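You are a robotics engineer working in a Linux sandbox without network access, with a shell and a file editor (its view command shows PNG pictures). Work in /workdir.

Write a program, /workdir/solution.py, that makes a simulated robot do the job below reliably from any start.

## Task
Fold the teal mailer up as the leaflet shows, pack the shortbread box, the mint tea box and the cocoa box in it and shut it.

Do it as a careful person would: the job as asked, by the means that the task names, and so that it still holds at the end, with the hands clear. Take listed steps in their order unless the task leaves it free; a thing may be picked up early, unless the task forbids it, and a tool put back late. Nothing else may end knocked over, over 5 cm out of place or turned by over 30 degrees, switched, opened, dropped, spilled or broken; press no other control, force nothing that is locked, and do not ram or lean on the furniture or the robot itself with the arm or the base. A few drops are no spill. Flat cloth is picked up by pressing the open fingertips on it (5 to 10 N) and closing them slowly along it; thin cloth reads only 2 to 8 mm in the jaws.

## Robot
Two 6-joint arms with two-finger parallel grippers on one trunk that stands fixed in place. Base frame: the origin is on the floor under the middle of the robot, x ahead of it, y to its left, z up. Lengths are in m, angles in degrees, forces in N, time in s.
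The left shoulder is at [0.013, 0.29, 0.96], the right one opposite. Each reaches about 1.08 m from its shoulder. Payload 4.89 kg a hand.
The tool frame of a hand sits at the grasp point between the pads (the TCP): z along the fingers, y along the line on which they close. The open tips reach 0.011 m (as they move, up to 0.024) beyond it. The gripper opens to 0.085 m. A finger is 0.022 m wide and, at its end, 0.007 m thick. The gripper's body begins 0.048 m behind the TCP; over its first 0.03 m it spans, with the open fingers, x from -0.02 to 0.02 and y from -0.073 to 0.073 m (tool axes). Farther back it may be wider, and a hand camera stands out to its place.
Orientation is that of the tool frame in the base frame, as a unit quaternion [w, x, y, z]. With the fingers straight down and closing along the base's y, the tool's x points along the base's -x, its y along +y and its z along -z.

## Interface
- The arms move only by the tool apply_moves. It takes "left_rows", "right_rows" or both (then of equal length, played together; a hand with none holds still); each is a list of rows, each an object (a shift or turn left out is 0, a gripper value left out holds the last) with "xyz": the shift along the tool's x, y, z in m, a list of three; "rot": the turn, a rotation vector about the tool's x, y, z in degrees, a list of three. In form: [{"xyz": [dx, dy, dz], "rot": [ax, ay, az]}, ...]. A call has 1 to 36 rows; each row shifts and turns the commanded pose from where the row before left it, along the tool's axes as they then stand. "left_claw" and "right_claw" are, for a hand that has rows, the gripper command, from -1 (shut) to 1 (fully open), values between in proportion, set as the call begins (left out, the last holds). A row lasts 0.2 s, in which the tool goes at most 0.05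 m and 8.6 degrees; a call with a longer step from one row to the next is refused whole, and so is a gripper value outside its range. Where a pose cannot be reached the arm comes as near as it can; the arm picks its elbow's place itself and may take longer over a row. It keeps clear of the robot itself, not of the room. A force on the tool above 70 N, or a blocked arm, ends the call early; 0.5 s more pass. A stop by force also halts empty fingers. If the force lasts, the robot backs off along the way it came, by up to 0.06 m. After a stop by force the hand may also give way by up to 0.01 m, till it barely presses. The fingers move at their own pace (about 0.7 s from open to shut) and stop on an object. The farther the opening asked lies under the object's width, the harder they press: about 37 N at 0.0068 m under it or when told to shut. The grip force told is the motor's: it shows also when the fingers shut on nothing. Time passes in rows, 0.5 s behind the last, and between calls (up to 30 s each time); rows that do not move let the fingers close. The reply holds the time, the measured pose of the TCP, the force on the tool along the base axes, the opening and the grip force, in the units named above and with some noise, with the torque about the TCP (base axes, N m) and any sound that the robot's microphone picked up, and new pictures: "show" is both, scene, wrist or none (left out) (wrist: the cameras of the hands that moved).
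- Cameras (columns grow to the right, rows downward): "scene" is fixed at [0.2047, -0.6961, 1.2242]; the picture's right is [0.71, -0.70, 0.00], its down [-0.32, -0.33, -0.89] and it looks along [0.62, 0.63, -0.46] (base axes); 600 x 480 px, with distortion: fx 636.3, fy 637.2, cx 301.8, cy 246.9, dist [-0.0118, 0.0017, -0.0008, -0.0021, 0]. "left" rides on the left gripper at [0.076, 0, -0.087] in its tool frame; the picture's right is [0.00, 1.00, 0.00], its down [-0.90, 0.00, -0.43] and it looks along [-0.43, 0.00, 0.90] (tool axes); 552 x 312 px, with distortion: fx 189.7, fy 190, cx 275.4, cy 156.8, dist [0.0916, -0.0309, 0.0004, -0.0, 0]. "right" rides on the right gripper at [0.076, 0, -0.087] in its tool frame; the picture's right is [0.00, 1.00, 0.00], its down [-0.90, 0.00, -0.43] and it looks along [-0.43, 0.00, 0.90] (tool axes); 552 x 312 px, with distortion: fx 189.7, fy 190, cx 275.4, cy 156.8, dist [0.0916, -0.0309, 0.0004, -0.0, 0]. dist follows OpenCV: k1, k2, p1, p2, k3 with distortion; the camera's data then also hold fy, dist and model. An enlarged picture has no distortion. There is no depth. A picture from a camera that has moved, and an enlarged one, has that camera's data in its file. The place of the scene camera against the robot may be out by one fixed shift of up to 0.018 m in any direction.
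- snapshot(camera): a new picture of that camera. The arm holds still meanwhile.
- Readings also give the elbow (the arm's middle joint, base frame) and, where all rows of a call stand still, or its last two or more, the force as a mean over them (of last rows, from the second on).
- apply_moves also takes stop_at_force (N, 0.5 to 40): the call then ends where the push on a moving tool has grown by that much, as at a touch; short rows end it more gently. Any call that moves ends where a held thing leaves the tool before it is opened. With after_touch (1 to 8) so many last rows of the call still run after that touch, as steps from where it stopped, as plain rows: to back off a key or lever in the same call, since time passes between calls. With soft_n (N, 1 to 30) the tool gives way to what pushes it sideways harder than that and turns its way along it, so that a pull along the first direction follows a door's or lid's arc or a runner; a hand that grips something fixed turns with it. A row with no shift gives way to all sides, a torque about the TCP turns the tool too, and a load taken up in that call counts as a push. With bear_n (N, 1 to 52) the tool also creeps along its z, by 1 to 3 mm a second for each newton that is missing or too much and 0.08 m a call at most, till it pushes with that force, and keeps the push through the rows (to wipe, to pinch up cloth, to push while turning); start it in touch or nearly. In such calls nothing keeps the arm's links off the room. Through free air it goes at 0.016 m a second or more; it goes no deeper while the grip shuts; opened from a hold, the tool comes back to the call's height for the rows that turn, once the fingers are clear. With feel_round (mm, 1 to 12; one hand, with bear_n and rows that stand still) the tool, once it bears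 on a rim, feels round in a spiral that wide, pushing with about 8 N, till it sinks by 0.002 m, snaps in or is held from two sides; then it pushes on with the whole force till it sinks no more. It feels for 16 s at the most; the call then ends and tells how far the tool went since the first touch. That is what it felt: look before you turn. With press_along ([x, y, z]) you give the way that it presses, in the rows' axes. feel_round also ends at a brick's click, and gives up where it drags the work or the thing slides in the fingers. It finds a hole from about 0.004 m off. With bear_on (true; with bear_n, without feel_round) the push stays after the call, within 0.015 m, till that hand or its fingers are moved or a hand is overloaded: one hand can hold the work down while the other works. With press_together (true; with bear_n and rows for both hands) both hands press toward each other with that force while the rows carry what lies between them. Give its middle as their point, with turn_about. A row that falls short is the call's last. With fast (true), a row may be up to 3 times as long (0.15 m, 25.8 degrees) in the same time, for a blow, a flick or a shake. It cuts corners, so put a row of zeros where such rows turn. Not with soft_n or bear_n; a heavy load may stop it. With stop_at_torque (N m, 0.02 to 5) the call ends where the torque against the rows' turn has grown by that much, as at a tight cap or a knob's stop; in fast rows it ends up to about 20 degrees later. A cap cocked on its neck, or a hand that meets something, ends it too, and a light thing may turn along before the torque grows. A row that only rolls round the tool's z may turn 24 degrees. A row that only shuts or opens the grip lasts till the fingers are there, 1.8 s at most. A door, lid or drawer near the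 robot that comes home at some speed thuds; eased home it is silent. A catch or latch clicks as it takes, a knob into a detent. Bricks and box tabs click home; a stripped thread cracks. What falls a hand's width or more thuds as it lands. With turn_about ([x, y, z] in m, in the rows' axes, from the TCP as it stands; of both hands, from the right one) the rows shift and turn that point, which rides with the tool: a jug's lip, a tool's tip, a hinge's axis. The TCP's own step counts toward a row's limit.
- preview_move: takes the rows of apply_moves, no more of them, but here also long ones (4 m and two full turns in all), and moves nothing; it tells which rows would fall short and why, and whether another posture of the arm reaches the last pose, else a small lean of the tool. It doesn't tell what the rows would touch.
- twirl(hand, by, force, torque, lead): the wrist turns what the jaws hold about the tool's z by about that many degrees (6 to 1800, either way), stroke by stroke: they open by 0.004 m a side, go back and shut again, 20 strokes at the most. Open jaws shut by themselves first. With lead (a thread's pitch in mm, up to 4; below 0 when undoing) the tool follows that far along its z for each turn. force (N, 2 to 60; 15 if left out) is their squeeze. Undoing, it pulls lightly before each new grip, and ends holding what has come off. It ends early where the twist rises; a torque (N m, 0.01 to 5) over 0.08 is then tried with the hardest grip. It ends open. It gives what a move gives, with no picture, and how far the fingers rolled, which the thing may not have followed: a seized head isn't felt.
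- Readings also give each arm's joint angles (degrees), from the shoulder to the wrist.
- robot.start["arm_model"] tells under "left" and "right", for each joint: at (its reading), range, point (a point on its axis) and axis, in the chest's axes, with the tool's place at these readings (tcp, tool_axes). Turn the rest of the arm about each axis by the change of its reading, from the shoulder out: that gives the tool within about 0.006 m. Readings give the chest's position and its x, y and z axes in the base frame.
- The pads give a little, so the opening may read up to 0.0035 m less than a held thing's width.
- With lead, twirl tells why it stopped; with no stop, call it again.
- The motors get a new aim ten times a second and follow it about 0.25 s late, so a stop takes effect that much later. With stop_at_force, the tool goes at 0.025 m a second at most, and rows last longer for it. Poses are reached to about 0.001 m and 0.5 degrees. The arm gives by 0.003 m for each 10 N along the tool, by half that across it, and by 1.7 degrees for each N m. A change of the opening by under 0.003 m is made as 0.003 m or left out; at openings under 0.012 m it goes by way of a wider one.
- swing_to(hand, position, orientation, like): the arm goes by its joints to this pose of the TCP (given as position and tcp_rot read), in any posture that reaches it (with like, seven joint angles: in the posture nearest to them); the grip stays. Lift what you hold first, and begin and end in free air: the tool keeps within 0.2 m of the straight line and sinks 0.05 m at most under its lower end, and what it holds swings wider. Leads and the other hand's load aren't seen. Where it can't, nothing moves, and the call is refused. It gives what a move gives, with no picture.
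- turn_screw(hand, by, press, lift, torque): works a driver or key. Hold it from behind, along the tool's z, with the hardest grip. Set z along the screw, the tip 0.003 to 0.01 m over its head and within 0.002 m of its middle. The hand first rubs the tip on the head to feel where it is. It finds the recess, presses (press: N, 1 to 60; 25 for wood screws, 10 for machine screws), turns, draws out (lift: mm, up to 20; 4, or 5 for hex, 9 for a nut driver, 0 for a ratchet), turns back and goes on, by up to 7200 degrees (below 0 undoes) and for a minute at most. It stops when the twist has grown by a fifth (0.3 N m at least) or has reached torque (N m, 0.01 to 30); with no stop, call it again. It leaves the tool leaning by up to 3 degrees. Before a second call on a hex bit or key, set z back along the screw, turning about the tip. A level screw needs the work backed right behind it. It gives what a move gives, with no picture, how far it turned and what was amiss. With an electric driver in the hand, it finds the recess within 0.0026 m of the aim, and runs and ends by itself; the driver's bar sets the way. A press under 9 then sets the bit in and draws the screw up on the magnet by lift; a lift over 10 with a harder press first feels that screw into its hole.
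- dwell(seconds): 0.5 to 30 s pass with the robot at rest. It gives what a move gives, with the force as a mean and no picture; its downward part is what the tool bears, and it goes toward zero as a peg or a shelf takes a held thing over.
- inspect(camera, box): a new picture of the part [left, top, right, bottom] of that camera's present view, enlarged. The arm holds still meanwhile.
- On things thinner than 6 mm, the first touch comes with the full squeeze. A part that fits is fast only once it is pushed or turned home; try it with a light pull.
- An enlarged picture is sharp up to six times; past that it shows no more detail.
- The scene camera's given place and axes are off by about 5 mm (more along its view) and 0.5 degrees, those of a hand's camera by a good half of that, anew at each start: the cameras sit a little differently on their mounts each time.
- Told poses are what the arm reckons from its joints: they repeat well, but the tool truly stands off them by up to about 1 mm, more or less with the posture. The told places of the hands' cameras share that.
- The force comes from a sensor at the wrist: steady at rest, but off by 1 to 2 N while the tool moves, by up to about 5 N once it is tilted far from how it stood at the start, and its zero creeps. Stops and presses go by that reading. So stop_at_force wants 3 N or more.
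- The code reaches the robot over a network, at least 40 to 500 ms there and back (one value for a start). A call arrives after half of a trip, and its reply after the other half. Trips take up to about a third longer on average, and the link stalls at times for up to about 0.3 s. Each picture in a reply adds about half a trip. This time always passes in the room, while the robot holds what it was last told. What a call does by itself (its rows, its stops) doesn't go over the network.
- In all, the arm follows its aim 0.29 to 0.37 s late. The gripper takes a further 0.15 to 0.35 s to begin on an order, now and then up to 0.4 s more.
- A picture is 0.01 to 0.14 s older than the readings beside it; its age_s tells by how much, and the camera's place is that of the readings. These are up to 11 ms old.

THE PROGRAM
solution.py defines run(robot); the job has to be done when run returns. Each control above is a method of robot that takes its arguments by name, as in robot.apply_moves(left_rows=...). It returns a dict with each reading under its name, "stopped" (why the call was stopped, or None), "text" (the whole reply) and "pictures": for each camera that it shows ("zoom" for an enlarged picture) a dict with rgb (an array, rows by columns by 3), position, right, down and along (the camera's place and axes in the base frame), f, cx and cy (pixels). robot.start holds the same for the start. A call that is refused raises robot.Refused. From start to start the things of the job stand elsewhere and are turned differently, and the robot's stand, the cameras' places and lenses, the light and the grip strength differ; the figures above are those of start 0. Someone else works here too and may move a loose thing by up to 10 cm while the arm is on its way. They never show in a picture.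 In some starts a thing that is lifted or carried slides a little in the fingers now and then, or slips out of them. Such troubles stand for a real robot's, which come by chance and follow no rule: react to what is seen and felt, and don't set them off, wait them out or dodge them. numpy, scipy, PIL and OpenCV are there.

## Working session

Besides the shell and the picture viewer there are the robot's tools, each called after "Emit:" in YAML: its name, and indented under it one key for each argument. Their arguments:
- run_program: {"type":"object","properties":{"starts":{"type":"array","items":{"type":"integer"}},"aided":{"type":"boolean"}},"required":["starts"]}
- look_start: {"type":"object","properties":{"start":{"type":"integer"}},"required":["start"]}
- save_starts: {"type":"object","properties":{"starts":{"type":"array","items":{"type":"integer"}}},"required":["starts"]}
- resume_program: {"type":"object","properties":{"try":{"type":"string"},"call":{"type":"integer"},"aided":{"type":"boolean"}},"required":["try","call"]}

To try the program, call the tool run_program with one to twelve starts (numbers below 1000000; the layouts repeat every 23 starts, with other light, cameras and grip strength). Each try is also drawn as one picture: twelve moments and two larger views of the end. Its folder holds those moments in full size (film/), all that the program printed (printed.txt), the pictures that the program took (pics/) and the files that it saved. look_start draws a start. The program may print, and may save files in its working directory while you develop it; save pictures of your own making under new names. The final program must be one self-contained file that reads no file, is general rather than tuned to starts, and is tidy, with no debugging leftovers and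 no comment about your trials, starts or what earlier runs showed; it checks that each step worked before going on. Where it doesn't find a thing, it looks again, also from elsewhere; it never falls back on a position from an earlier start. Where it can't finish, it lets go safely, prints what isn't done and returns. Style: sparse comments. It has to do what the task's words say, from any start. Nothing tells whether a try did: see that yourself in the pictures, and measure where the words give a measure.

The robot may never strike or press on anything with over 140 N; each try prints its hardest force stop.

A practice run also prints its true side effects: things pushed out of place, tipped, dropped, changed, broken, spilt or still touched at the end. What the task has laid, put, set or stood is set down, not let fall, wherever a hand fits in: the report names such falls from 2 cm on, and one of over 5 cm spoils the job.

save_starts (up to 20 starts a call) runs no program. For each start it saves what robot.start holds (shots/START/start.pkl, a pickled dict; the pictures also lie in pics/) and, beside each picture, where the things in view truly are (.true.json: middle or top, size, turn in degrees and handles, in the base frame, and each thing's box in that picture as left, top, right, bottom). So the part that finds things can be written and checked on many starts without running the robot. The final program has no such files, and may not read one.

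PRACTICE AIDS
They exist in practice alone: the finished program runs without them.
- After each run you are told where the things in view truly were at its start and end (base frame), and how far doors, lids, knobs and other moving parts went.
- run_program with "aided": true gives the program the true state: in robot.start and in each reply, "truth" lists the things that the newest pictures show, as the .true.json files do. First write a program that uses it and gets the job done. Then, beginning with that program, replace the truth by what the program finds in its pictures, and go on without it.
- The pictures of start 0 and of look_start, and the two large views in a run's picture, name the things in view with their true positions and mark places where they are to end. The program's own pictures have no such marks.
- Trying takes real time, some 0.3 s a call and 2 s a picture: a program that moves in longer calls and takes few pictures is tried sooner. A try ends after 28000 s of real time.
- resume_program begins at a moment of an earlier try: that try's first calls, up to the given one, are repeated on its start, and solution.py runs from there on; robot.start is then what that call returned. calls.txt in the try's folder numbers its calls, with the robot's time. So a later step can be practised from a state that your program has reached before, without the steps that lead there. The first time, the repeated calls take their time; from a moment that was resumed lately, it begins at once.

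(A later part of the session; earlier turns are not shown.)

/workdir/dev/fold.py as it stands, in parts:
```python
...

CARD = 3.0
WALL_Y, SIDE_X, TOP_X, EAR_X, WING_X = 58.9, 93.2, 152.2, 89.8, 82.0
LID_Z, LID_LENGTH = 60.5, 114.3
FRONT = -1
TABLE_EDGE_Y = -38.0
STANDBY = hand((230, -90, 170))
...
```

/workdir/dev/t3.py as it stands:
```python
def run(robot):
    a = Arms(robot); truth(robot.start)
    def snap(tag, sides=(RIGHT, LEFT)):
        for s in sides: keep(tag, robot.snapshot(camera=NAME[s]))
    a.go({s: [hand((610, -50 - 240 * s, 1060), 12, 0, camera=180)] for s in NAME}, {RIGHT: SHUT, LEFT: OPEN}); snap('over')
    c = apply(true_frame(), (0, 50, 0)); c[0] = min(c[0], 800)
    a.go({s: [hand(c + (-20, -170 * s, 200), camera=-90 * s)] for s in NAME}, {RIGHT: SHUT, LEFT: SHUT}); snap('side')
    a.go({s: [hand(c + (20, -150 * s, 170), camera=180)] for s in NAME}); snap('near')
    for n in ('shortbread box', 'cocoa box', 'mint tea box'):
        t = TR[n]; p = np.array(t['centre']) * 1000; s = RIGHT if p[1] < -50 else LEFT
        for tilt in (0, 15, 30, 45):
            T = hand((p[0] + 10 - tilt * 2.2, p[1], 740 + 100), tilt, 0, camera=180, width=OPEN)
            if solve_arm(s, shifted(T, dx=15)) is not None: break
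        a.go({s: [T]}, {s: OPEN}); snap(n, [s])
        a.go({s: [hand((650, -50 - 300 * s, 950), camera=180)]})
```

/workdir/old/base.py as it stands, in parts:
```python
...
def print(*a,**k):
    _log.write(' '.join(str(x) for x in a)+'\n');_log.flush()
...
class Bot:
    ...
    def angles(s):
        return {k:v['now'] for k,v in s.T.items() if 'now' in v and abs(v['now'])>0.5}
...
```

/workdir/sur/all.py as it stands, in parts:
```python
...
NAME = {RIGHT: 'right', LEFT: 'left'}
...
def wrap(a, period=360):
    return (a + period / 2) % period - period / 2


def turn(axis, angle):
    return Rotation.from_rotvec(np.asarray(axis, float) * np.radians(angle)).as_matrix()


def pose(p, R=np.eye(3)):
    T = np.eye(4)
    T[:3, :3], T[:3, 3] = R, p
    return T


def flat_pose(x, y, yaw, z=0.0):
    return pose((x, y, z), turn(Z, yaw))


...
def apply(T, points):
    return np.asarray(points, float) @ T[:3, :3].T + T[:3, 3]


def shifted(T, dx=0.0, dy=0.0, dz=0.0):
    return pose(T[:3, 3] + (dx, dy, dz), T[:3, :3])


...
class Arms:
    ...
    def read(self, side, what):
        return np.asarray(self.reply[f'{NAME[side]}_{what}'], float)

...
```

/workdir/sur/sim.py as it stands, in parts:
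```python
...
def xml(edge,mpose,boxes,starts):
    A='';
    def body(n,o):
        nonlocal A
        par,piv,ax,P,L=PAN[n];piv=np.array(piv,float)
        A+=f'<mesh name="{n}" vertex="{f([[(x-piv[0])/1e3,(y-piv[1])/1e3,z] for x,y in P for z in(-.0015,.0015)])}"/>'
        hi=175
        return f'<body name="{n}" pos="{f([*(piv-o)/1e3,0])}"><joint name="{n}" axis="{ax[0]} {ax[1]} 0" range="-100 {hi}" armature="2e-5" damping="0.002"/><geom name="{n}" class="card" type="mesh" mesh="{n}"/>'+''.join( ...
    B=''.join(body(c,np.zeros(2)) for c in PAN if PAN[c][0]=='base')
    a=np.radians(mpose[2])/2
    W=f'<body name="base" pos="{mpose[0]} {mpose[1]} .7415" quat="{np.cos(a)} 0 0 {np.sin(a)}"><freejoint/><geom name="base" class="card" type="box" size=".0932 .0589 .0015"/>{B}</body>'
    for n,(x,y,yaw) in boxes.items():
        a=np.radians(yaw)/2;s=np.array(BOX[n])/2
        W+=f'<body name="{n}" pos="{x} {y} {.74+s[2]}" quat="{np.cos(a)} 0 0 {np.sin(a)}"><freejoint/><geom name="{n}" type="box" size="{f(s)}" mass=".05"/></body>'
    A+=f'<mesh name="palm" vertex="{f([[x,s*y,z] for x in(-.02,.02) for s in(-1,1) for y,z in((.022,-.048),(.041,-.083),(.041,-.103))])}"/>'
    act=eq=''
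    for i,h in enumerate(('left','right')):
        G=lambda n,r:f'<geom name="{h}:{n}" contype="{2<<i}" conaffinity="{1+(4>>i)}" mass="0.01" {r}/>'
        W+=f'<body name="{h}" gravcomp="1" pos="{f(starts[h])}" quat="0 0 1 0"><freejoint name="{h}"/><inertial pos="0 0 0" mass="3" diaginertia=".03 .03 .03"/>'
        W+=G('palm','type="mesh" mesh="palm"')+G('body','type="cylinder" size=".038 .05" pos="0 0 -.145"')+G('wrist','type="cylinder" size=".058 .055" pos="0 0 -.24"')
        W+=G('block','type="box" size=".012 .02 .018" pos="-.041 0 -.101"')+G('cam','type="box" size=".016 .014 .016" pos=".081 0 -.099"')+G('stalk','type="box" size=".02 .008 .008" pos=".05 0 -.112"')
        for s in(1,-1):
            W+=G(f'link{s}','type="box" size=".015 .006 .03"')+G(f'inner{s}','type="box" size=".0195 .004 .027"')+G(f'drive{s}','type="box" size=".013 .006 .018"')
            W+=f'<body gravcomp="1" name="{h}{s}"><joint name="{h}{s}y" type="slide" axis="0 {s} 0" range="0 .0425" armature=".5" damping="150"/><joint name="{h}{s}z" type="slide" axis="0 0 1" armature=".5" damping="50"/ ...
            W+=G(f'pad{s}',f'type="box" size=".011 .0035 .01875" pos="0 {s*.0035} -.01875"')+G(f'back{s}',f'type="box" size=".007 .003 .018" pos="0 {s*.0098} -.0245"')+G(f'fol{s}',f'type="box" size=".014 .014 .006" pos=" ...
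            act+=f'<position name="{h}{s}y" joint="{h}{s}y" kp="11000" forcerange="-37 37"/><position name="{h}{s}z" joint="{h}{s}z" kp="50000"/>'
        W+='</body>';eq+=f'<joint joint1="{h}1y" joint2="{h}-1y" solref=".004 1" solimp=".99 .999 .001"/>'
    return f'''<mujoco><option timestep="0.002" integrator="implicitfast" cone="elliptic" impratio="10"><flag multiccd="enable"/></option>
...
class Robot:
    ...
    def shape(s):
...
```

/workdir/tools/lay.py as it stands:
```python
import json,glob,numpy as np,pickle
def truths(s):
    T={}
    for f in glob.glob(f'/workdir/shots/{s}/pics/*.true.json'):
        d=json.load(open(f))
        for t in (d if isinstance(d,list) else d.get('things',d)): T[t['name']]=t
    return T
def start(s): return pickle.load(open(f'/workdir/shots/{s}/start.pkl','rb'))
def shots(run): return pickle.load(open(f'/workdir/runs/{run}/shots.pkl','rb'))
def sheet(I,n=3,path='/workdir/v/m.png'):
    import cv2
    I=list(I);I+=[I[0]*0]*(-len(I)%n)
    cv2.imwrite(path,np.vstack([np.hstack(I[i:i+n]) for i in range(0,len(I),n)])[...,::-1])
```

View /workdir/v/m.png

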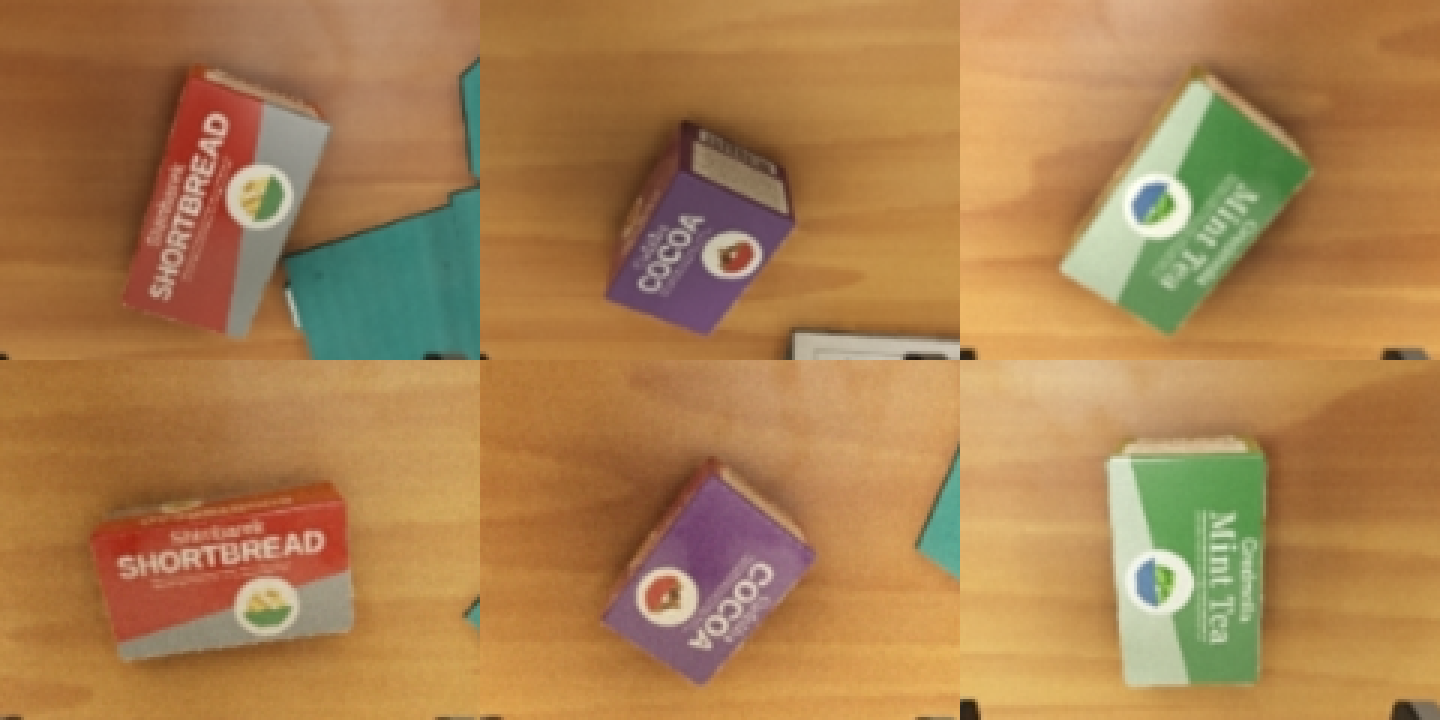

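```bash
cd /workdir; cat > dev/shape.py <<'E'


# ---------------------------------------------------------------- shapes

TABLE_Z, CARD = 740.0, 3.0
WALL_Y, SIDE_X, TOP_X, EAR_X, WING_X = 58.9, 93.2, 152.2, 89.8, 82.0
LID_Z, LID_LENGTH, RIM_Z = 60.5, 114.3, 62.0
FRONT, BACK = -1, 1
BOXES = {'shortbread': (80, 45, 30), 'mint tea': (75, 45, 36), 'cocoa': (60, 42, 34)}


def rectangle(left, right, near, far):
    return [(left, near), (right, near), (right, far), (left, far)]


def outline(corners, spacing=5.0):
    corners = np.c_[corners, np.zeros(len(corners))]
    return np.vstack([a + np.outer((np.arange(count) + 0.5) / count, b - a) for a, b in zip(corners, np.roll(corners, -1, 0))
                      for count in [int(np.linalg.norm(b - a) / spacing) + 1]])


def blank_panels():
    """Parent, a point on the crease, crease axis and corners of each panel of the flat blank."""
    flap = [(77.5, 232.2), (77.5, 263), (75.8, 271.4), (71, 278.5), (63.9, 283.3), (55.5, 285)]
    ear = [(90, 61.5), (142, 61.5), (145, 65), (145, 100), (120, 113.5), (90, 116)]
    wing = [(82, 226.5), (132, 208), (132, 169), (123, 153), (115, 141), (108, 134), (97, 125.5), (90, 123), (82, 121.5)]
    panels = {'floor': (None, (0, 0), X, rectangle(-SIDE_X, SIDE_X, -WALL_Y, WALL_Y)),
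              'front': ('floor', (0, -WALL_Y), -X, rectangle(-90, 90, -117.3, -WALL_Y)),
              'back': ('floor', (0, WALL_Y), X, rectangle(-90, 90, WALL_Y, 117.9)),
              'lid': ('back', (0, 117.9), X, rectangle(-82.5, 82.5, 117.9, 232.2)),
              'flap': ('lid', (0, 232.2), X, flap + [(-x, y) for x, y in flap[::-1]])}
    for side in NAME:
        for name, parent, crease, corners in (
                (('ear', side, FRONT), 'front', EAR_X, np.multiply(ear, (1, -1))), (('ear', side, BACK), 'back', EAR_X, ear),
                (('wing', side), 'lid', WING_X, wing),
                (('outer', side), 'floor', SIDE_X, rectangle(SIDE_X, TOP_X, -60.3, 60.3)),
                (('top', side), ('outer', side), TOP_X, rectangle(TOP_X, 159.1, -56, 56)),
                (('inner', side), ('top', side), 159.1, [(159.1, -56), (217, -53), (217, 53), (159.1, 56)])):
            panels[name] = (parent, (side * crease, 0), -side * Y, np.multiply(corners, (side, 1)))
    return panels


PANELS = blank_panels()
OUTLINES = {name: outline(panel[3]) for name, panel in PANELS.items()}
BLANK = np.vstack(list(OUTLINES.values()))


class Shape:
    """Flat faces on the table. The values are x, y and yaw, then whatever else can vary."""
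    half_thickness = 0.0

    @property
    def frame(self):
        return flat_pose(*self.values[:3], TABLE_Z)

    def faces(self, eye):
        """Outline of each face in the base frame, on the side that is turned to the eye."""
        return [apply(T, points) + T[:3, 2] * self.half_thickness * np.sign(T[:3, 2] @ (eye - T[:3, 3])) for T, points in self.placed()]


class Mailer(Shape):
    colour, half_thickness = 'teal', CARD / 2

    def __init__(self, x, y, yaw):
        self.values, self.creases = np.array([x, y, yaw], float), []

    def angle(self, name):
        return self.values[3 + self.creases.index(name)] if name in self.creases else 0.0

    def expect(self, name, angle):
        if name not in self.creases:
            self.creases.append(name)
            self.values = np.append(self.values, 0.0)
        self.values[3 + self.creases.index(name)] = angle

    def placed(self):
        poses = {None: shifted(self.frame, dz=CARD / 2)}
        for name, (parent, crease, axis, _) in PANELS.items():
            poses[name] = poses[parent]
            if name in self.creases:
                R, point = turn(axis, self.angle(name)), np.array([*crease, 0])
                poses[name] = poses[parent] @ pose(point - R @ point, R)
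        return [(poses[name], OUTLINES[name]) for name in PANELS]


class Box(Shape):
    def __init__(self, name, size, x, y, yaw=0.0):
        self.colour, self.size, self.values = name, np.array(size, float), np.array([x, y, yaw], float)
        self.sides = []
        for axis in range(3):
            R = np.roll(np.eye(3), axis, 0)
            a, b, c = R.T @ self.size / 2
            self.sides += [(pose(R[:, 2] * c * end + Z * size[2] / 2, R), outline(rectangle(-a, a, -b, b), 3)) for end in (-1, 1)]

    def placed(self):
        frame = self.frame
        return [(frame @ T, points) for T, points in self.sides]

    def footprint(self):
        return apply(*self.placed()[0])[:, :2]
E
cat > dev/see.py <<'E'


# ---------------------------------------------------------------- seeing

CELL = 4.0
GRID = np.stack(np.meshgrid(np.arange(280, 1320, CELL), np.arange(-780, 620, CELL), indexing='ij'), -1)
FINGERS = np.array([(20, 312), (170, 168), (382, 168), (532, 312)])
MOUNT_SPREAD = np.array([3, 3, 3, 0.35, 0.35, 0.35])


def cell_of(points):
    return (np.asarray(points)[..., :2] - GRID[0, 0]) / CELL


def lookup(image, uv):
    uv = np.nan_to_num(uv, nan=-9).astype(np.float32)
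    return cv2.remap(image.astype(np.float32), uv.reshape(len(uv), -1, 2), None, cv2.INTER_LINEAR).reshape(uv.shape[:-1])


def filled(size, polygons):
    image = np.zeros(size, np.uint8)
    for polygon in polygons:
        polygon = polygon[np.isfinite(polygon).all(1)]
        if len(polygon) > 2:
            cv2.fillPoly(image, [np.round(np.clip(polygon, -5000, 5000) * 16).astype(np.int32)], 1, shift=4)
    return image


class View:
    """A hand camera's picture. The mount is that camera's offset from its told pose, shared by all its pictures."""

    def __init__(self, picture, mount):
        self.lens, self.mount = picture, mount
        self.told = pose(np.asarray(picture['position']) * 1000, np.column_stack([picture[axis] for axis in ('right', 'down', 'along')]))
        rgb = np.asarray(picture['rgb'], np.float32)
        hue, saturation, value = cv2.split(cv2.cvtColor(rgb / 255, cv2.COLOR_RGB2HSV))

        def hues(middle, spread, least=0.28, darkest=0.2):
            return (np.abs(wrap(hue - middle)) < spread) & (saturation > least) & (value > darkest)

        self.seen = filled(hue.shape, [FINGERS]) == 0
        self.seen[:2] = self.seen[-2:] = self.seen[:, :2] = self.seen[:, -2:] = False
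        self.mask = {'teal': hues(175, 32, darkest=0.11), 'wood': hues(36, 17), 'shortbread': hues(0, 13, 0.4),
                     'mint tea': hues(103, 38, 0.3), 'cocoa': hues(295, 42, 0.22, 0.15)}
        self.greenness = rgb @ np.float32([-0.57, 1, -0.43]) / 50

    def camera(self):
        return self.told @ pose(self.mount[:3], turn(self.mount[3:], 1))

    def project(self, points):
        local = apply(np.linalg.inv(self.camera()), points)
        x, y = np.moveaxis(local[..., :2] / np.where(local[..., 2:] > 10, local[..., 2:], np.nan), -1, 0)
        k1, k2, p1, p2, k3 = self.lens.get('dist', np.zeros(5))
        r2 = np.minimum(x * x + y * y, 3.2)
        scale = 1 + k1 * r2 + k2 * r2 ** 2 + k3 * r2 ** 3
        return np.stack([self.lens['cx'] + self.lens['f'] * (x * scale + 2 * p1 * x * y + p2 * (r2 + 2 * x * x)),
                         self.lens['cy'] + self.lens.get('fy', self.lens['f']) * (y * scale + 2 * p2 * x * y + p1 * (r2 + 2 * y * y))], -1)

    def overhead(self, image, height=0.0):
        """The image laid out on the grid, as if everything in it were at that height."""
        return lookup(image * self.seen, self.project(np.dstack([GRID, np.full(GRID.shape[:2], TABLE_Z + height)])))

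    def solid(self, colour):
        return self.mask[colour] if colour not in BOXES else ~self.mask['wood'] & ~self.mask['teal']

    def edges(self, faces, colour, reach):
        """Pairs outline points on the silhouette of the faces with the nearby edge: indices, edge points, normals, number tried."""
        drawn = [self.project(face) for face in faces]
        uv = np.vstack(drawn)
        tangent = np.vstack([np.roll(face, -1, 0) - np.roll(face, 1, 0) for face in drawn])
        normal = tangent[:, ::-1] * (1, -1) / (np.linalg.norm(tangent, axis=1, keepdims=True) + 1e-9)
        body = filled(self.seen.shape, drawn)
        ahead, behind = (lookup(body, uv + normal * d) for d in (2, -2))
        normal *= np.sign(behind - ahead)[:, None]
        steps = np.arange(-reach - 2, reach + 2.1, 0.5)
        lines = uv[:, None] + normal[:, None] * steps[:, None]
        tried = np.flatnonzero((np.abs(behind - ahead) > 0.9) & (lookup(self.seen, lines).min(1) > 0.9))
        if not len(tried):
            return tried, uv[tried], normal[tried], 0
        solid = lookup(self.solid(colour), lines[tried])
        level = lookup(self.greenness, lines[tried]) if colour == 'teal' else solid
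        drop = (level[:, 2:-6] - level[:, 6:-2]) * (solid[:, :-8] > 0.5) * (solid[:, 8:] < 0.5)
        best = np.argmax(drop / (1 + (steps[4:-4] / reach) ** 2), 1)
        near = best[:, None] + np.arange(8)
        slope = np.maximum(np.take_along_axis(level[:, :-1] - level[:, 1:], near, 1), 0) ** 2
        offset = (slope * (steps[near] + 0.25)).sum(1) / (slope.sum(1) + 1e-9)
        found = drop.max(1) > 0.2
        index = tried[found]
        return index, uv[index] + normal[index] * offset[found, None], normal[index], len(tried)


def search(shape, views, yaws, span):
    """Moves the shape to where its shadows from the cameras cover most of its colour and least of the background."""
    evidence = [view.overhead(np.where(view.mask[shape.colour], 1.0, np.where(view.solid(shape.colour), 0.3, -1))) for view in views]
    border, best, start = int(span / CELL), (-np.inf,), shape.values[:3].copy()
    for yaw in yaws:
        shape.values[2], score = start[2] + yaw, 0
        for view, image in zip(views, evidence):
            eye = view.camera()[:3, 3]
            shadows = [eye + (face - eye) * (eye[2] - TABLE_Z) / np.maximum(eye[2] - face[:, 2:], 20) for face in shape.faces(eye)]
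            shadow = filled(image.shape, [cell_of(face)[:, ::-1] for face in shadows])
            left, top, width, height = cv2.boundingRect(shadow)
            if width:
                window = np.pad(image, border)[top:top + height + 2 * border, left:left + width + 2 * border]
                score = score + cv2.matchTemplate(window, shadow[top:top + height, left:left + width].astype(np.float32), cv2.TM_CCORR)
        if np.ndim(score) and score.max() > best[0]:
            best = (score.max(), *((np.array(np.unravel_index(score.argmax(), score.shape)) - border) * CELL), yaw)
    shape.values[:3] = start + (best[1:] or 0)


def fit(shape, views, mounts=(), reaches=(7, 4, 2.5, 2)):
    """Fits the shape, and any camera mounts given, to the edges seen. Returns the share of its outline that matches."""
    count = len(shape.values)
    prior = np.r_[shape.values, np.zeros(6 * len(mounts))]
    spread = np.r_[20, 20, 10, np.full(count - 3, 4.0), np.tile(MOUNT_SPREAD / 3, len(mounts))]

    def errors(values):
        shape.values = values[:count].copy()
        for mount, part in zip(mounts, values[count:].reshape(-1, 6)):
            mount[:] = part
        misses = [((view.project(np.vstack(shape.faces(view.told[:3, 3]))[index]) - points) * normals).sum(1)
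                  for view, (index, points, normals, _) in zip(views, pairs)]
        return np.nan_to_num(np.concatenate(misses))

    values = np.concatenate([shape.values, *mounts])
    for reach in reaches:
        pairs = [view.edges(shape.faces(view.told[:3, 3]), shape.colour, reach) for view in views]
        for _ in range(3):
            miss = errors(values)
            slopes = np.column_stack([(errors(values + step) - miss) / 0.05 for step in np.eye(len(values)) * 0.05])
            weighted = slopes.T / (1 + (miss / (reach / 3)) ** 2) ** 2
            values = values - np.linalg.solve(weighted @ slopes + np.diag(spread ** -2), weighted @ miss + (values - prior) / spread ** 2)
        miss = errors(values)
    return (np.abs(miss) < 1.2).sum() / max(sum(pair[3] for pair in pairs), 60)


def densest(views, colour, height, size):
    """Where most of a colour is seen within a square of that size, or None."""
    window = (int(size / CELL),) * 2
    amount, seen = (cv2.blur(sum(view.overhead(image(view), height) for view in views), window) for image in (lambda v: v.mask[colour], lambda v: 1.0))
    share = amount / np.maximum(seen, 1)
    return GRID[np.unravel_index(share.argmax(), share.shape)] if share.max() > 0.12 else None


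def find_blank(views):
    middle = densest(views, 'teal', CARD, 240)
    if middle is None:
        return None
    mailer = Mailer(*middle, 0)
    search(mailer, views, np.arange(-180, 180, 4), 160)
    return mailer


def find_box(name, views, near=None):
    """Tries the box on each of its faces, the usual one first."""
    middle = densest(views, name, 25, 48) if near is None else near
    if middle is None:
        return None
    length, width, height = BOXES[name]
    best, found = 0.45, None
    for size, handicap in (((length, width, height), 0), ((length, height, width), 0.1), ((width, height, length), 0.1)):
        box = Box(name, size, *middle)
        search(box, views, np.arange(0, 180, 10), 48)
        quality = fit(box, views, reaches=(5, 3, 2)) - handicap
        if quality > best:
            best, found = quality, box
            box.quality = quality
        if best > 0.85:
            break
    return found


def find_table_edge(views):
    """Returns the near edge as the line x = slope * y + offset."""
    points = []
    for view in views:
        wood, other = view.overhead(view.mask['wood']), view.overhead(~view.mask['wood'] & ~view.mask['teal'])
        for column in np.flatnonzero(np.abs(GRID[0, :, 1] + 50) < 400):
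            row = np.argmax(cv2.blur(wood[:, column], (1, 5), anchor=(0, 0)) > 0.9)
            if row > 8 and other[row - 6:row - 3, column].min() > 0.9 and GRID[row, 0, 0] < view.told[0, 3] + 30:
                points.append((GRID[0, column, 1], GRID[row, 0, 0] + CELL * (2.5 - wood[row - 3:row + 3, column].sum())))
    if len(points) < 40:
        return None
    y, x = np.transpose(points)
    return least_squares(lambda line: np.polyval(line, y) - x, [0, np.median(x)], loss='cauchy').x
E
python3 - <<'E'
s=open('/workdir/dev/fold.py').read()
s=s.replace("""CARD = 3.0
WALL_Y, SIDE_X, TOP_X, EAR_X, WING_X = 58.9, 93.2, 152.2, 89.8, 82.0
LID_Z, LID_LENGTH = 60.5, 114.3
FRONT = -1
""","");open('/workdir/dev/fold.py','w').write(s)
E
cat > tools/vis.py <<'E'
import sys,time;sys.path[:0]=['/workdir/tools']
import lay
for f in('core','shape','see'): exec(compile(open(f'/workdir/dev/{f}.py').read(),f,'exec'))
np.set_printoptions(precision=1,suppress=True,linewidth=200)
def true_pose(T):
    m=T['teal mailer'];M=Mailer(m['centre'][0]*1e3,m['centre'][1]*1e3,m['yaw'])
    return M.values
def draw(view,shapes,k=1):
    im=cv2.resize(np.ascontiguousarray(view.lens['rgb']),None,fx=k,fy=k,interpolation=cv2.INTER_CUBIC)
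    for s in shapes:
        for f in s.faces(view.told[:3,3]):
            uv=view.project(f);uv=uv[np.isfinite(uv).all(1)]
            if len(uv)>2: cv2.polylines(im,[np.round(((np.clip(uv,-3e3,3e3)+.5)*k-.5)*16).astype(np.int32)],True,(255,0,255),1,cv2.LINE_AA,4)
    return im
E
cat > tools/tv1.py <<'E'
exec(open('/workdir/tools/vis.py').read())
I=[]
for r in(1,3,4,8,9,13,17):
    S=lay.shots(f'027_start{r}');T=lay.truths(r);mount={'left':np.zeros(6),'right':np.zeros(6)};t=time.time()
    V=[View(s['pic'],mount[s['name']]) for s in S];m=find_blank(V[:2]);c=m.values.copy();t1=time.time()-t
    q0=fit(m,V[:2]);c2=m.values.copy();q=fit(m,V[:6],list(mount.values()));tp=true_pose(T)
    d=lambda v:np.r_[v[:2]-tp[:2],wrap(v[2]-tp[2])]
    print(r,d(c),d(c2),d(m.values),'q %.2f %.2f'%(q0,q),mount['left'],mount['right'],'t %.1f %.1f'%(t1,time.time()-t),'edge',[None if e is None else np.r_[np.degrees(e[0]),e[1]-50*e[0]] for e in(find_table_edge(V[:2]),find_table_edge(V[2:4]))])
    B=[]
    for n in BOXES:
        tb=T[n+' box'];o=[]
        for W in(V[:2],[v for v,s in zip(V,S) if s['tag']==n+' box']):
            if not W: continue
            t=time.time();b=find_box(n,W);o+=[None if b is None else (np.r_[b.values[:2]-np.array(tb['centre'][:2])*1e3,wrap(b.values[2]-tb['yaw'],180)],b.size[2],round(b.quality,2),round(time.time()-t,1))]
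        print('   ',n,*[str(x).replace('array','').replace('np.float64','') for x in o]);B+=[b] if b else []
    I+=[draw(V[i],[m]+B) for i in (0,3)]
lay.sheet(I[:12])
E
python3 tools/tv1.py
```

```text
1 [5. 4. 1.] [2.5 7.1 0.3] [ 1.   0.3 -0.5] q 0.68 0.98 [-1.7  0.7 -4.  -0.3 -0.2  0.1] [ 2.  -0.3  4.   0.1 -0.2 -0.3] t 0.8 1.2 edge [None, array([  0., 570.])]
    shortbread None (([ 4.5, -2.1, -1.4]), (30.0), (0.67), 0.1)
    mint tea None (([ 2.7, -0.6, -0.2]), (45.0), (0.66), 0.1)
    cocoa (([ 2.6, -1.2,  8.1]), (34.0), (0.69), 0.2) (([17.9,  3.4, -0.8]), (34.0), (0.49), 0.1)
3 [ 1. -4. -1.] [ 0.3 -5.   0.2] [ 0.4 -0.5  0.3] q 0.70 0.99 [ 1.6  1.7  2.5 -0.2  0.1 -0.1] [ 3.9 -1.8  3.9 -0.1  0.5 -0. ] t 0.5 0.9 edge [None, array([ -0.2, 618.6])]
    shortbread None (([ 8.8, -3.6, -0.2]), (30.0), (0.65), 0.1)
    mint tea None (([ 6.2, -0.9,  0.1]), (36.0), (0.8), 0.1)
    cocoa (([ -6.4, -11.3,  40.3]), (34.0), (0.53), 0.2) (([ 1.7, -0.1,  2.5]), (34.0), (0.93), 0.0)
4 [ 0. -4.  1.] [-0.2 -7.4  0. ] [ 0.8 -0.9  0.1] q 0.89 0.99 [ 2.4 -0.3  0.7 -0.1  0.4  0. ] [ 0.8  2.3 -1.4 -0.   0.2 -0. ] t 0.5 0.9 edge [None, array([ -0.1, 569.4])]
    shortbread None (([ 6.3, -1.9,  0.2]), (30.0), (0.66), 0.1)
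    mint tea (([8.3, 0.5, 5.4]), (36.0), (0.64), 0.2) None
    cocoa (([ 4.2, -4. ,  6.3]), (34.0), (0.59), 0.2) (([ 1.8, -0.5,  1.3]), (34.0), (0.81), 0.1)
8 [ 2. -6.  2.] [-1.3 -2.4  0.3] [0.  0.6 0.3] q 0.96 0.98 [ 2.6  2.  -1.4 -0.1  0.2  0.2] [ 0.3  1.2 -1.2 -0.1  0.1  0.1] t 0.4 0.7 edge [None, array([ -0.4, 619.1])]
    shortbread None
    mint tea None
    cocoa (([-4.7, -9.7, 42.7]), (34.0), (0.52), 0.2)
9 [-3.  3.  1.] [-0.4 -1.6  0. ] [ 0.6  1.  -0. ] q 0.66 0.99 [ 2.3  1.  -4.  -0.3 -0.1 -0.2] [ 1.9 -0.8 -1.2 -0.1  0.3 -0.1] t 0.5 0.9 edge [None, array([ -0.3, 568.1])]
    shortbread (([-1.3, -1.4, -2.8]), (30.0), (0.54), 0.2) (([ 2.9, -1.2,  0.8]), (30.0), (0.93), 0.0)
    mint tea (([6.4, 6.5, 0.3]), (36.0), (0.46), 0.2) (([ 3.7, -0.4,  2.9]), (36.0), (0.52), 0.1)
    cocoa (([ 1.8, -1.4, -6.1]), (34.0), (0.64), 0.2) (([17.3, -3.9,  9.2]), (34.0), (0.46), 0.1)
13 [ 4. -7. -1.] [ 2.7 -5.3 -0.1] [ 0.9 -0.6  0. ] q 0.84 1.00 [ 2.7 -0.4 -3.1  0.1  0.3 -0.1] [ 1.1 -1.3 -6.  -0.2  0.3 -0. ] t 0.5 1.0 edge [None, array([ -0. , 570.1])]
    shortbread None (([ 7. , -2.6, -0.5]), (30.0), (0.72), 0.1)
    mint tea (([ 8.3,  2.3, -0.3]), (36.0), (0.63), 0.2) (([ 9.2, -2.3,  5.3]), (36.0), (0.68), 0.1)
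    cocoa (([ 1.9, -0.1,  1.3]), (34.0), (0.85), 0.2) (([8.5, 2.2, 0. ]), (34.0), (0.72), 0.1)
17 [0. 4. 2.] [-0.9  1.5  0.8] [-0.1  0.3  0.3] q 0.66 0.98 [ 1.2  2.3 -0.9 -0.1 -0.2 -0.1] [-0.7 -0.6 -2.3  0.1  0.2 -0. ] t 0.5 0.9 edge [None, array([  0.1, 569.3])]
    shortbread None (([ 6.3,  1.1, -1. ]), (30.0), (0.67), 0.1)
    mint tea None (([4.2, 1.3, 0.3]), (36.0), (0.84), 0.1)
    cocoa (([-0.3, -0.4, -3.3]), (34.0), (0.57), 0.2) (([ 4.1, -1.3,  2.5]), (34.0), (0.68), 0.1)
```

```bash
cd /workdir; cat > tools/tv2.py <<'E'
exec(open('/workdir/tools/vis.py').read())
I=[]
for r in(1,3,8,13):
    S=lay.shots(f'027_start{r}');T=lay.truths(r)
    for n in BOXES:
      for s in S:
        if not(s['tag']==n+' box' or s['tag']=='over' and (s['name']=='left')==(n=='mint tea')): continue
        v=View(s['pic'],np.zeros(6));c=v.project(np.array(T[n+' box']['centre'])*1e3);w=50 if s['tag']!='over' else 32
        cut=lambda a:cv2.resize(cv2.getRectSubPix(np.ascontiguousarray(a),(2*w,2*w),tuple(map(float,c))),(140,140),interpolation=cv2.INTER_CUBIC)
        M=np.dstack([v.mask[n],v.solid(n),v.mask['teal']]).astype(np.uint8)*255
        I.append(np.vstack([cut(v.lens['rgb']),cut(M)]))
lay.sheet(I,9)
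E
python3 tools/tv2.py
```

```text
(no output)
```

View /workdir/v/m.png

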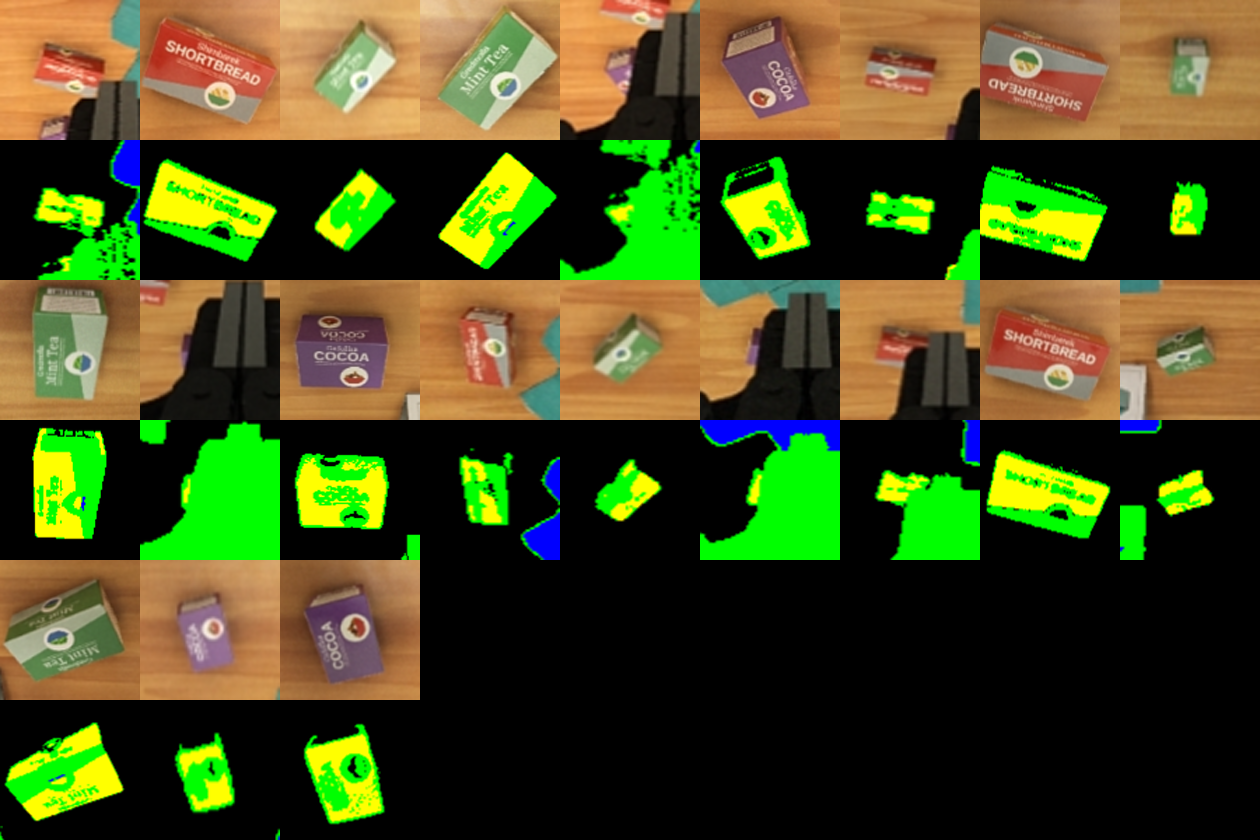

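```bash
cd /workdir; python3 - <<'E'
s=open('dev/shape.py').read()
s=s.replace('''    """Flat faces on the table. The values are x, y and yaw, then whatever else can vary."""
    half_thickness = 0.0
''','''    """Flat faces on the table, of which the first so many show clearly. The values are x, y, yaw and any crease angles."""
    half_thickness, clear = 0.0, None
''').replace("class Box(Shape):\n","class Box(Shape):\n    clear = 1\n\n").replace("for end in (-1, 1)]","for end in (1, -1)]")
open('dev/shape.py','w').write(s)
s=open('dev/see.py').read()
s=s.replace('''    def edges(self, faces, colour, reach):
        """Pairs outline points on the silhouette of the faces with the nearby edge: indices, edge points, normals, number tried."""
        drawn = [self.project(face) for face in faces]
        uv = np.vstack(drawn)
        tangent = np.vstack([np.roll(face, -1, 0) - np.roll(face, 1, 0) for face in drawn])
''','''    def edges(self, shape, reach):
        """Pairs outline points on the shape's silhouette with the nearby edge: indices, edge points, normals, number tried."""
        drawn = [self.project(face) for face in shape.faces(self.told[:3, 3])]
        uv = np.vstack(drawn[:shape.clear])
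        tangent = np.vstack([np.roll(face, -1, 0) - np.roll(face, 1, 0) for face in drawn[:shape.clear]])
''').replace("lookup(self.solid(colour), lines[tried])","lookup(self.solid(shape.colour), lines[tried])").replace("if colour == 'teal' else solid","if shape.colour == 'teal' else solid")
s=s.replace("view.edges(shape.faces(view.told[:3, 3]), shape.colour, reach)","view.edges(shape, reach)")
s=s.replace('''            shadows = [eye + (face - eye) * (eye[2] - TABLE_Z) / np.maximum(eye[2] - face[:, 2:], 20) for face in shape.faces(eye)]
            shadow = filled(image.shape, [cell_of(face)[:, ::-1] for face in shadows])
            left, top, width, height = cv2.boundingRect(shadow)
''','''            cast = [cell_of(eye + (face - eye) * (eye[2] - TABLE_Z) / np.maximum(eye[2] - face[:, 2:], 20))[:, ::-1] for face in shape.faces(eye)]
            shadow = filled(image.shape, cast) + 2 * filled(image.shape, cast[:shape.clear])
            left, top, width, height = cv2.boundingRect(shadow)
''').replace("np.where(view.solid(shape.colour), 0.3, -1)","np.where(view.solid(shape.colour), 0.5, -0.7)")
s=s.replace("quality = fit(box, views, reaches=(5, 3, 2)) - handicap","quality = fit(box, views, reaches=(8, 5, 3, 2)) - handicap").replace("views), 60)","views), 30)").replace("for pair in pairs), 60)","for pair in pairs), 30)").replace("if best > 0.85","if best > 0.75")
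open('dev/see.py','w').write(s)
E
python3 tools/tv1.py | grep -v edge
```

```text
    shortbread (([-1.2,  4. ,  0.2]), (30.0), (0.95), 0.1) (([-1.6,  0.9,  0. ]), (30.0), (0.81), 0.0)
    mint tea (([-1.2, -0.2,  0.6]), (36.0), (0.97), 0.1) (([-0.5,  1.5,  1.1]), (36.0), (0.67), 0.1)
    cocoa (([-1.3,  1.5,  4.3]), (34.0), (0.87), 0.1) None
    shortbread (([-4.7,  2.2,  0.7]), (30.0), (0.86), 0.1) (([ 0.3, -0.9, -0.5]), (30.0), (0.9), 0.1)
    mint tea (([-2.2, -2.7, -1.2]), (36.0), (0.95), 0.1) (([ 2.5, -0.8, -0.1]), (36.0), (1.0), 0.0)
    cocoa (([-1.7, -1. , -1.4]), (34.0), (0.92), 0.1) (([-17.3,  -0.2,   1.7]), (34.0), (0.51), 0.1)
    shortbread (([ 0. ,  0.2, -0.5]), (30.0), (0.93), 0.1) (([-0.3, -0.8,  0.4]), (30.0), (0.94), 0.0)
    mint tea (([ 0.9, -1.5, -0.6]), (36.0), (0.97), 0.1) (([ 1.9, -0.9,  1.8]), (36.0), (0.57), 0.1)
    cocoa (([ 0.2, -2.6,  2.3]), (34.0), (0.97), 0.1) (([ 0.1, -0.8,  0.3]), (34.0), (1.0), 0.0)
    shortbread (([-2.2,  2.8,  1. ]), (30.0), (0.96), 0.1)
    mint tea (([-0.7,  1. ,  0.9]), (36.0), (0.94), 0.1)
    cocoa (([ 1.5, -1.1, -0.5]), (34.0), (0.97), 0.1)
    shortbread (([-1.4,  0.9,  0.8]), (30.0), (0.96), 0.1) (([-0.3,  0.2,  1.1]), (30.0), (1.0), 0.0)
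    mint tea (([-1.4, -0.3, -0.1]), (36.0), (0.98), 0.1) (([-0.4,  0.7,  0.3]), (36.0), (0.77), 0.0)
    cocoa (([ 1.9, -1. , -1.9]), (34.0), (1.0), 0.1) None
    shortbread (([-1. ,  1. ,  4.4]), (30.0), (0.82), 0.1) (([-0. ,  0.1,  0.3]), (30.0), (0.79), 0.0)
    mint tea (([-18.8,   2. , -80. ]), (36.0), (0.92), 0.1) None
    cocoa (([ 2.7, -1.6,  1.1]), (34.0), (0.86), 0.1) (([ 1.7, -0.1, -0.3]), (34.0), (0.72), 0.1)
    shortbread (([-2.7,  2.4,  1. ]), (30.0), (0.84), 0.1) None
    mint tea (([-2.8, -1.6,  0.5]), (36.0), (0.93), 0.1) (([5.4, 1.3, 0.3]), (36.0), (1.0), 0.0)
    cocoa (([-0.6,  1.1,  1.5]), (34.0), (1.0), 0.1) (([-0.3,  0.8, -0.4]), (34.0), (0.67), 0.1)
```

```bash
cd /workdir; python3 - <<'E'
s=open('dev/see.py').read()
s=s.replace("FINGERS = np.array([(20, 312), (170, 168), (382, 168), (532, 312)])","OPEN_FINGER = np.array([(0, 165), (270, 165), (215, 80), (135, 48), (92, 16), (56, 16), (56, 60), (70, 112), (0, 112)])")
s=s.replace("self.seen = filled(hue.shape, [FINGERS]) == 0","self.seen = filled(hue.shape, [OPEN_FINGER * (side, 1) + (picture['cx'], picture['cy']) for side in NAME]) == 0")
open('dev/see.py','w').write(s)
E
python3 tools/tv1.py | grep -v edge; python3 - <<'E'
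exec(open('/workdir/tools/vis.py').read())
I=[]
for r in(1,3,8,9,13,17):
    s=lay.shots(f'027_start{r}')[1];v=View(s['pic'],np.zeros(6));im=s['pic']['rgb'].copy();im[~v.seen,2]=200;I.append(im)
lay.sheet(I)
E
```

```text
    shortbread (([-3.4,  2.9, -2.3]), (30.0), (0.9), 0.1) (([-1.7,  1.2,  0.3]), (30.0), (0.8), 0.0)
    mint tea (([-0.9, -0.1,  0.6]), (36.0), (0.95), 0.1) (([-0.5,  1.3,  0.7]), (36.0), (0.96), 0.1)
    cocoa (([-0.7,  0.8,  1.8]), (34.0), (0.76), 0.1) (([-0.8,  0.9,  0.1]), (34.0), (1.0), 0.0)
    shortbread (([-4.5,  0.2, -1. ]), (30.0), (0.9), 0.1) (([ 0.1, -1. , -0.4]), (30.0), (0.97), 0.0)
    mint tea (([-2.6, -1.8,  0.9]), (36.0), (0.97), 0.1) (([-1.2, -0.4,  0.2]), (36.0), (1.0), 0.0)
    cocoa (([ 0.1, -1.1, -3.4]), (34.0), (0.5), 0.2) (([-0.3, -0.4,  0.3]), (34.0), (1.0), 0.0)
    shortbread (([ 0.1, -0. , -0.5]), (30.0), (0.93), 0.1) (([-0.3, -0.7,  0.3]), (30.0), (0.95), 0.0)
    mint tea (([ 0.1, -0.6,  0. ]), (36.0), (0.93), 0.1) (([-1.4, -1. ,  0.7]), (36.0), (0.91), 0.0)
    cocoa (([ 0.4, -2.3,  2.7]), (34.0), (0.98), 0.1) (([ 0.1, -0.9,  0.3]), (34.0), (1.0), 0.0)
    shortbread (([-2.1,  2.5,  1.2]), (30.0), (0.93), 0.1)
    mint tea (([-0.5,  0.6,  0. ]), (36.0), (0.98), 0.1)
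    cocoa (([ 1.1, -0.4,  0.8]), (34.0), (0.65), 0.2)
    shortbread (([-1.3,  0.9,  0.8]), (30.0), (0.96), 0.1) (([-1.4,  0.4,  1.1]), (30.0), (0.97), 0.0)
    mint tea (([-1.3,  0.2, -0.2]), (36.0), (0.99), 0.1) (([-0.8,  0.8, -0.3]), (36.0), (1.0), 0.0)
    cocoa (([ 1.9, -0.8, -0.8]), (34.0), (0.82), 0.1) (([-1.8,  0.2,  0.3]), (34.0), (1.0), 0.0)
    shortbread (([-2.5,  1.9, -4.2]), (30.0), (0.65), 0.2) (([ 0.1, -0.2,  0.1]), (30.0), (0.86), 0.0)
    mint tea (([-0.7, -2.2,  0.5]), (36.0), (0.96), 0.1) (([-0.3,  0.2,  0.5]), (36.0), (0.96), 0.0)
    cocoa (([ 2.9, -1.7,  1. ]), (34.0), (0.86), 0.1) (([ 1.7, -0.1, -0.3]), (34.0), (0.82), 0.0)
    shortbread (([-1.9, -1.8,  2. ]), (30.0), (0.57), 0.2) (([-1.8, -0.4, -0.7]), (30.0), (0.71), 0.1)
    mint tea (([-0.9, -0.1,  0.4]), (36.0), (0.96), 0.1) (([-0.9,  1.3,  0.4]), (36.0), (0.99), 0.0)
    cocoa (([-0.3,  0.9,  1. ]), (34.0), (1.0), 0.1) (([-0.5,  0.8, -0.7]), (34.0), (1.0), 0.0)
```

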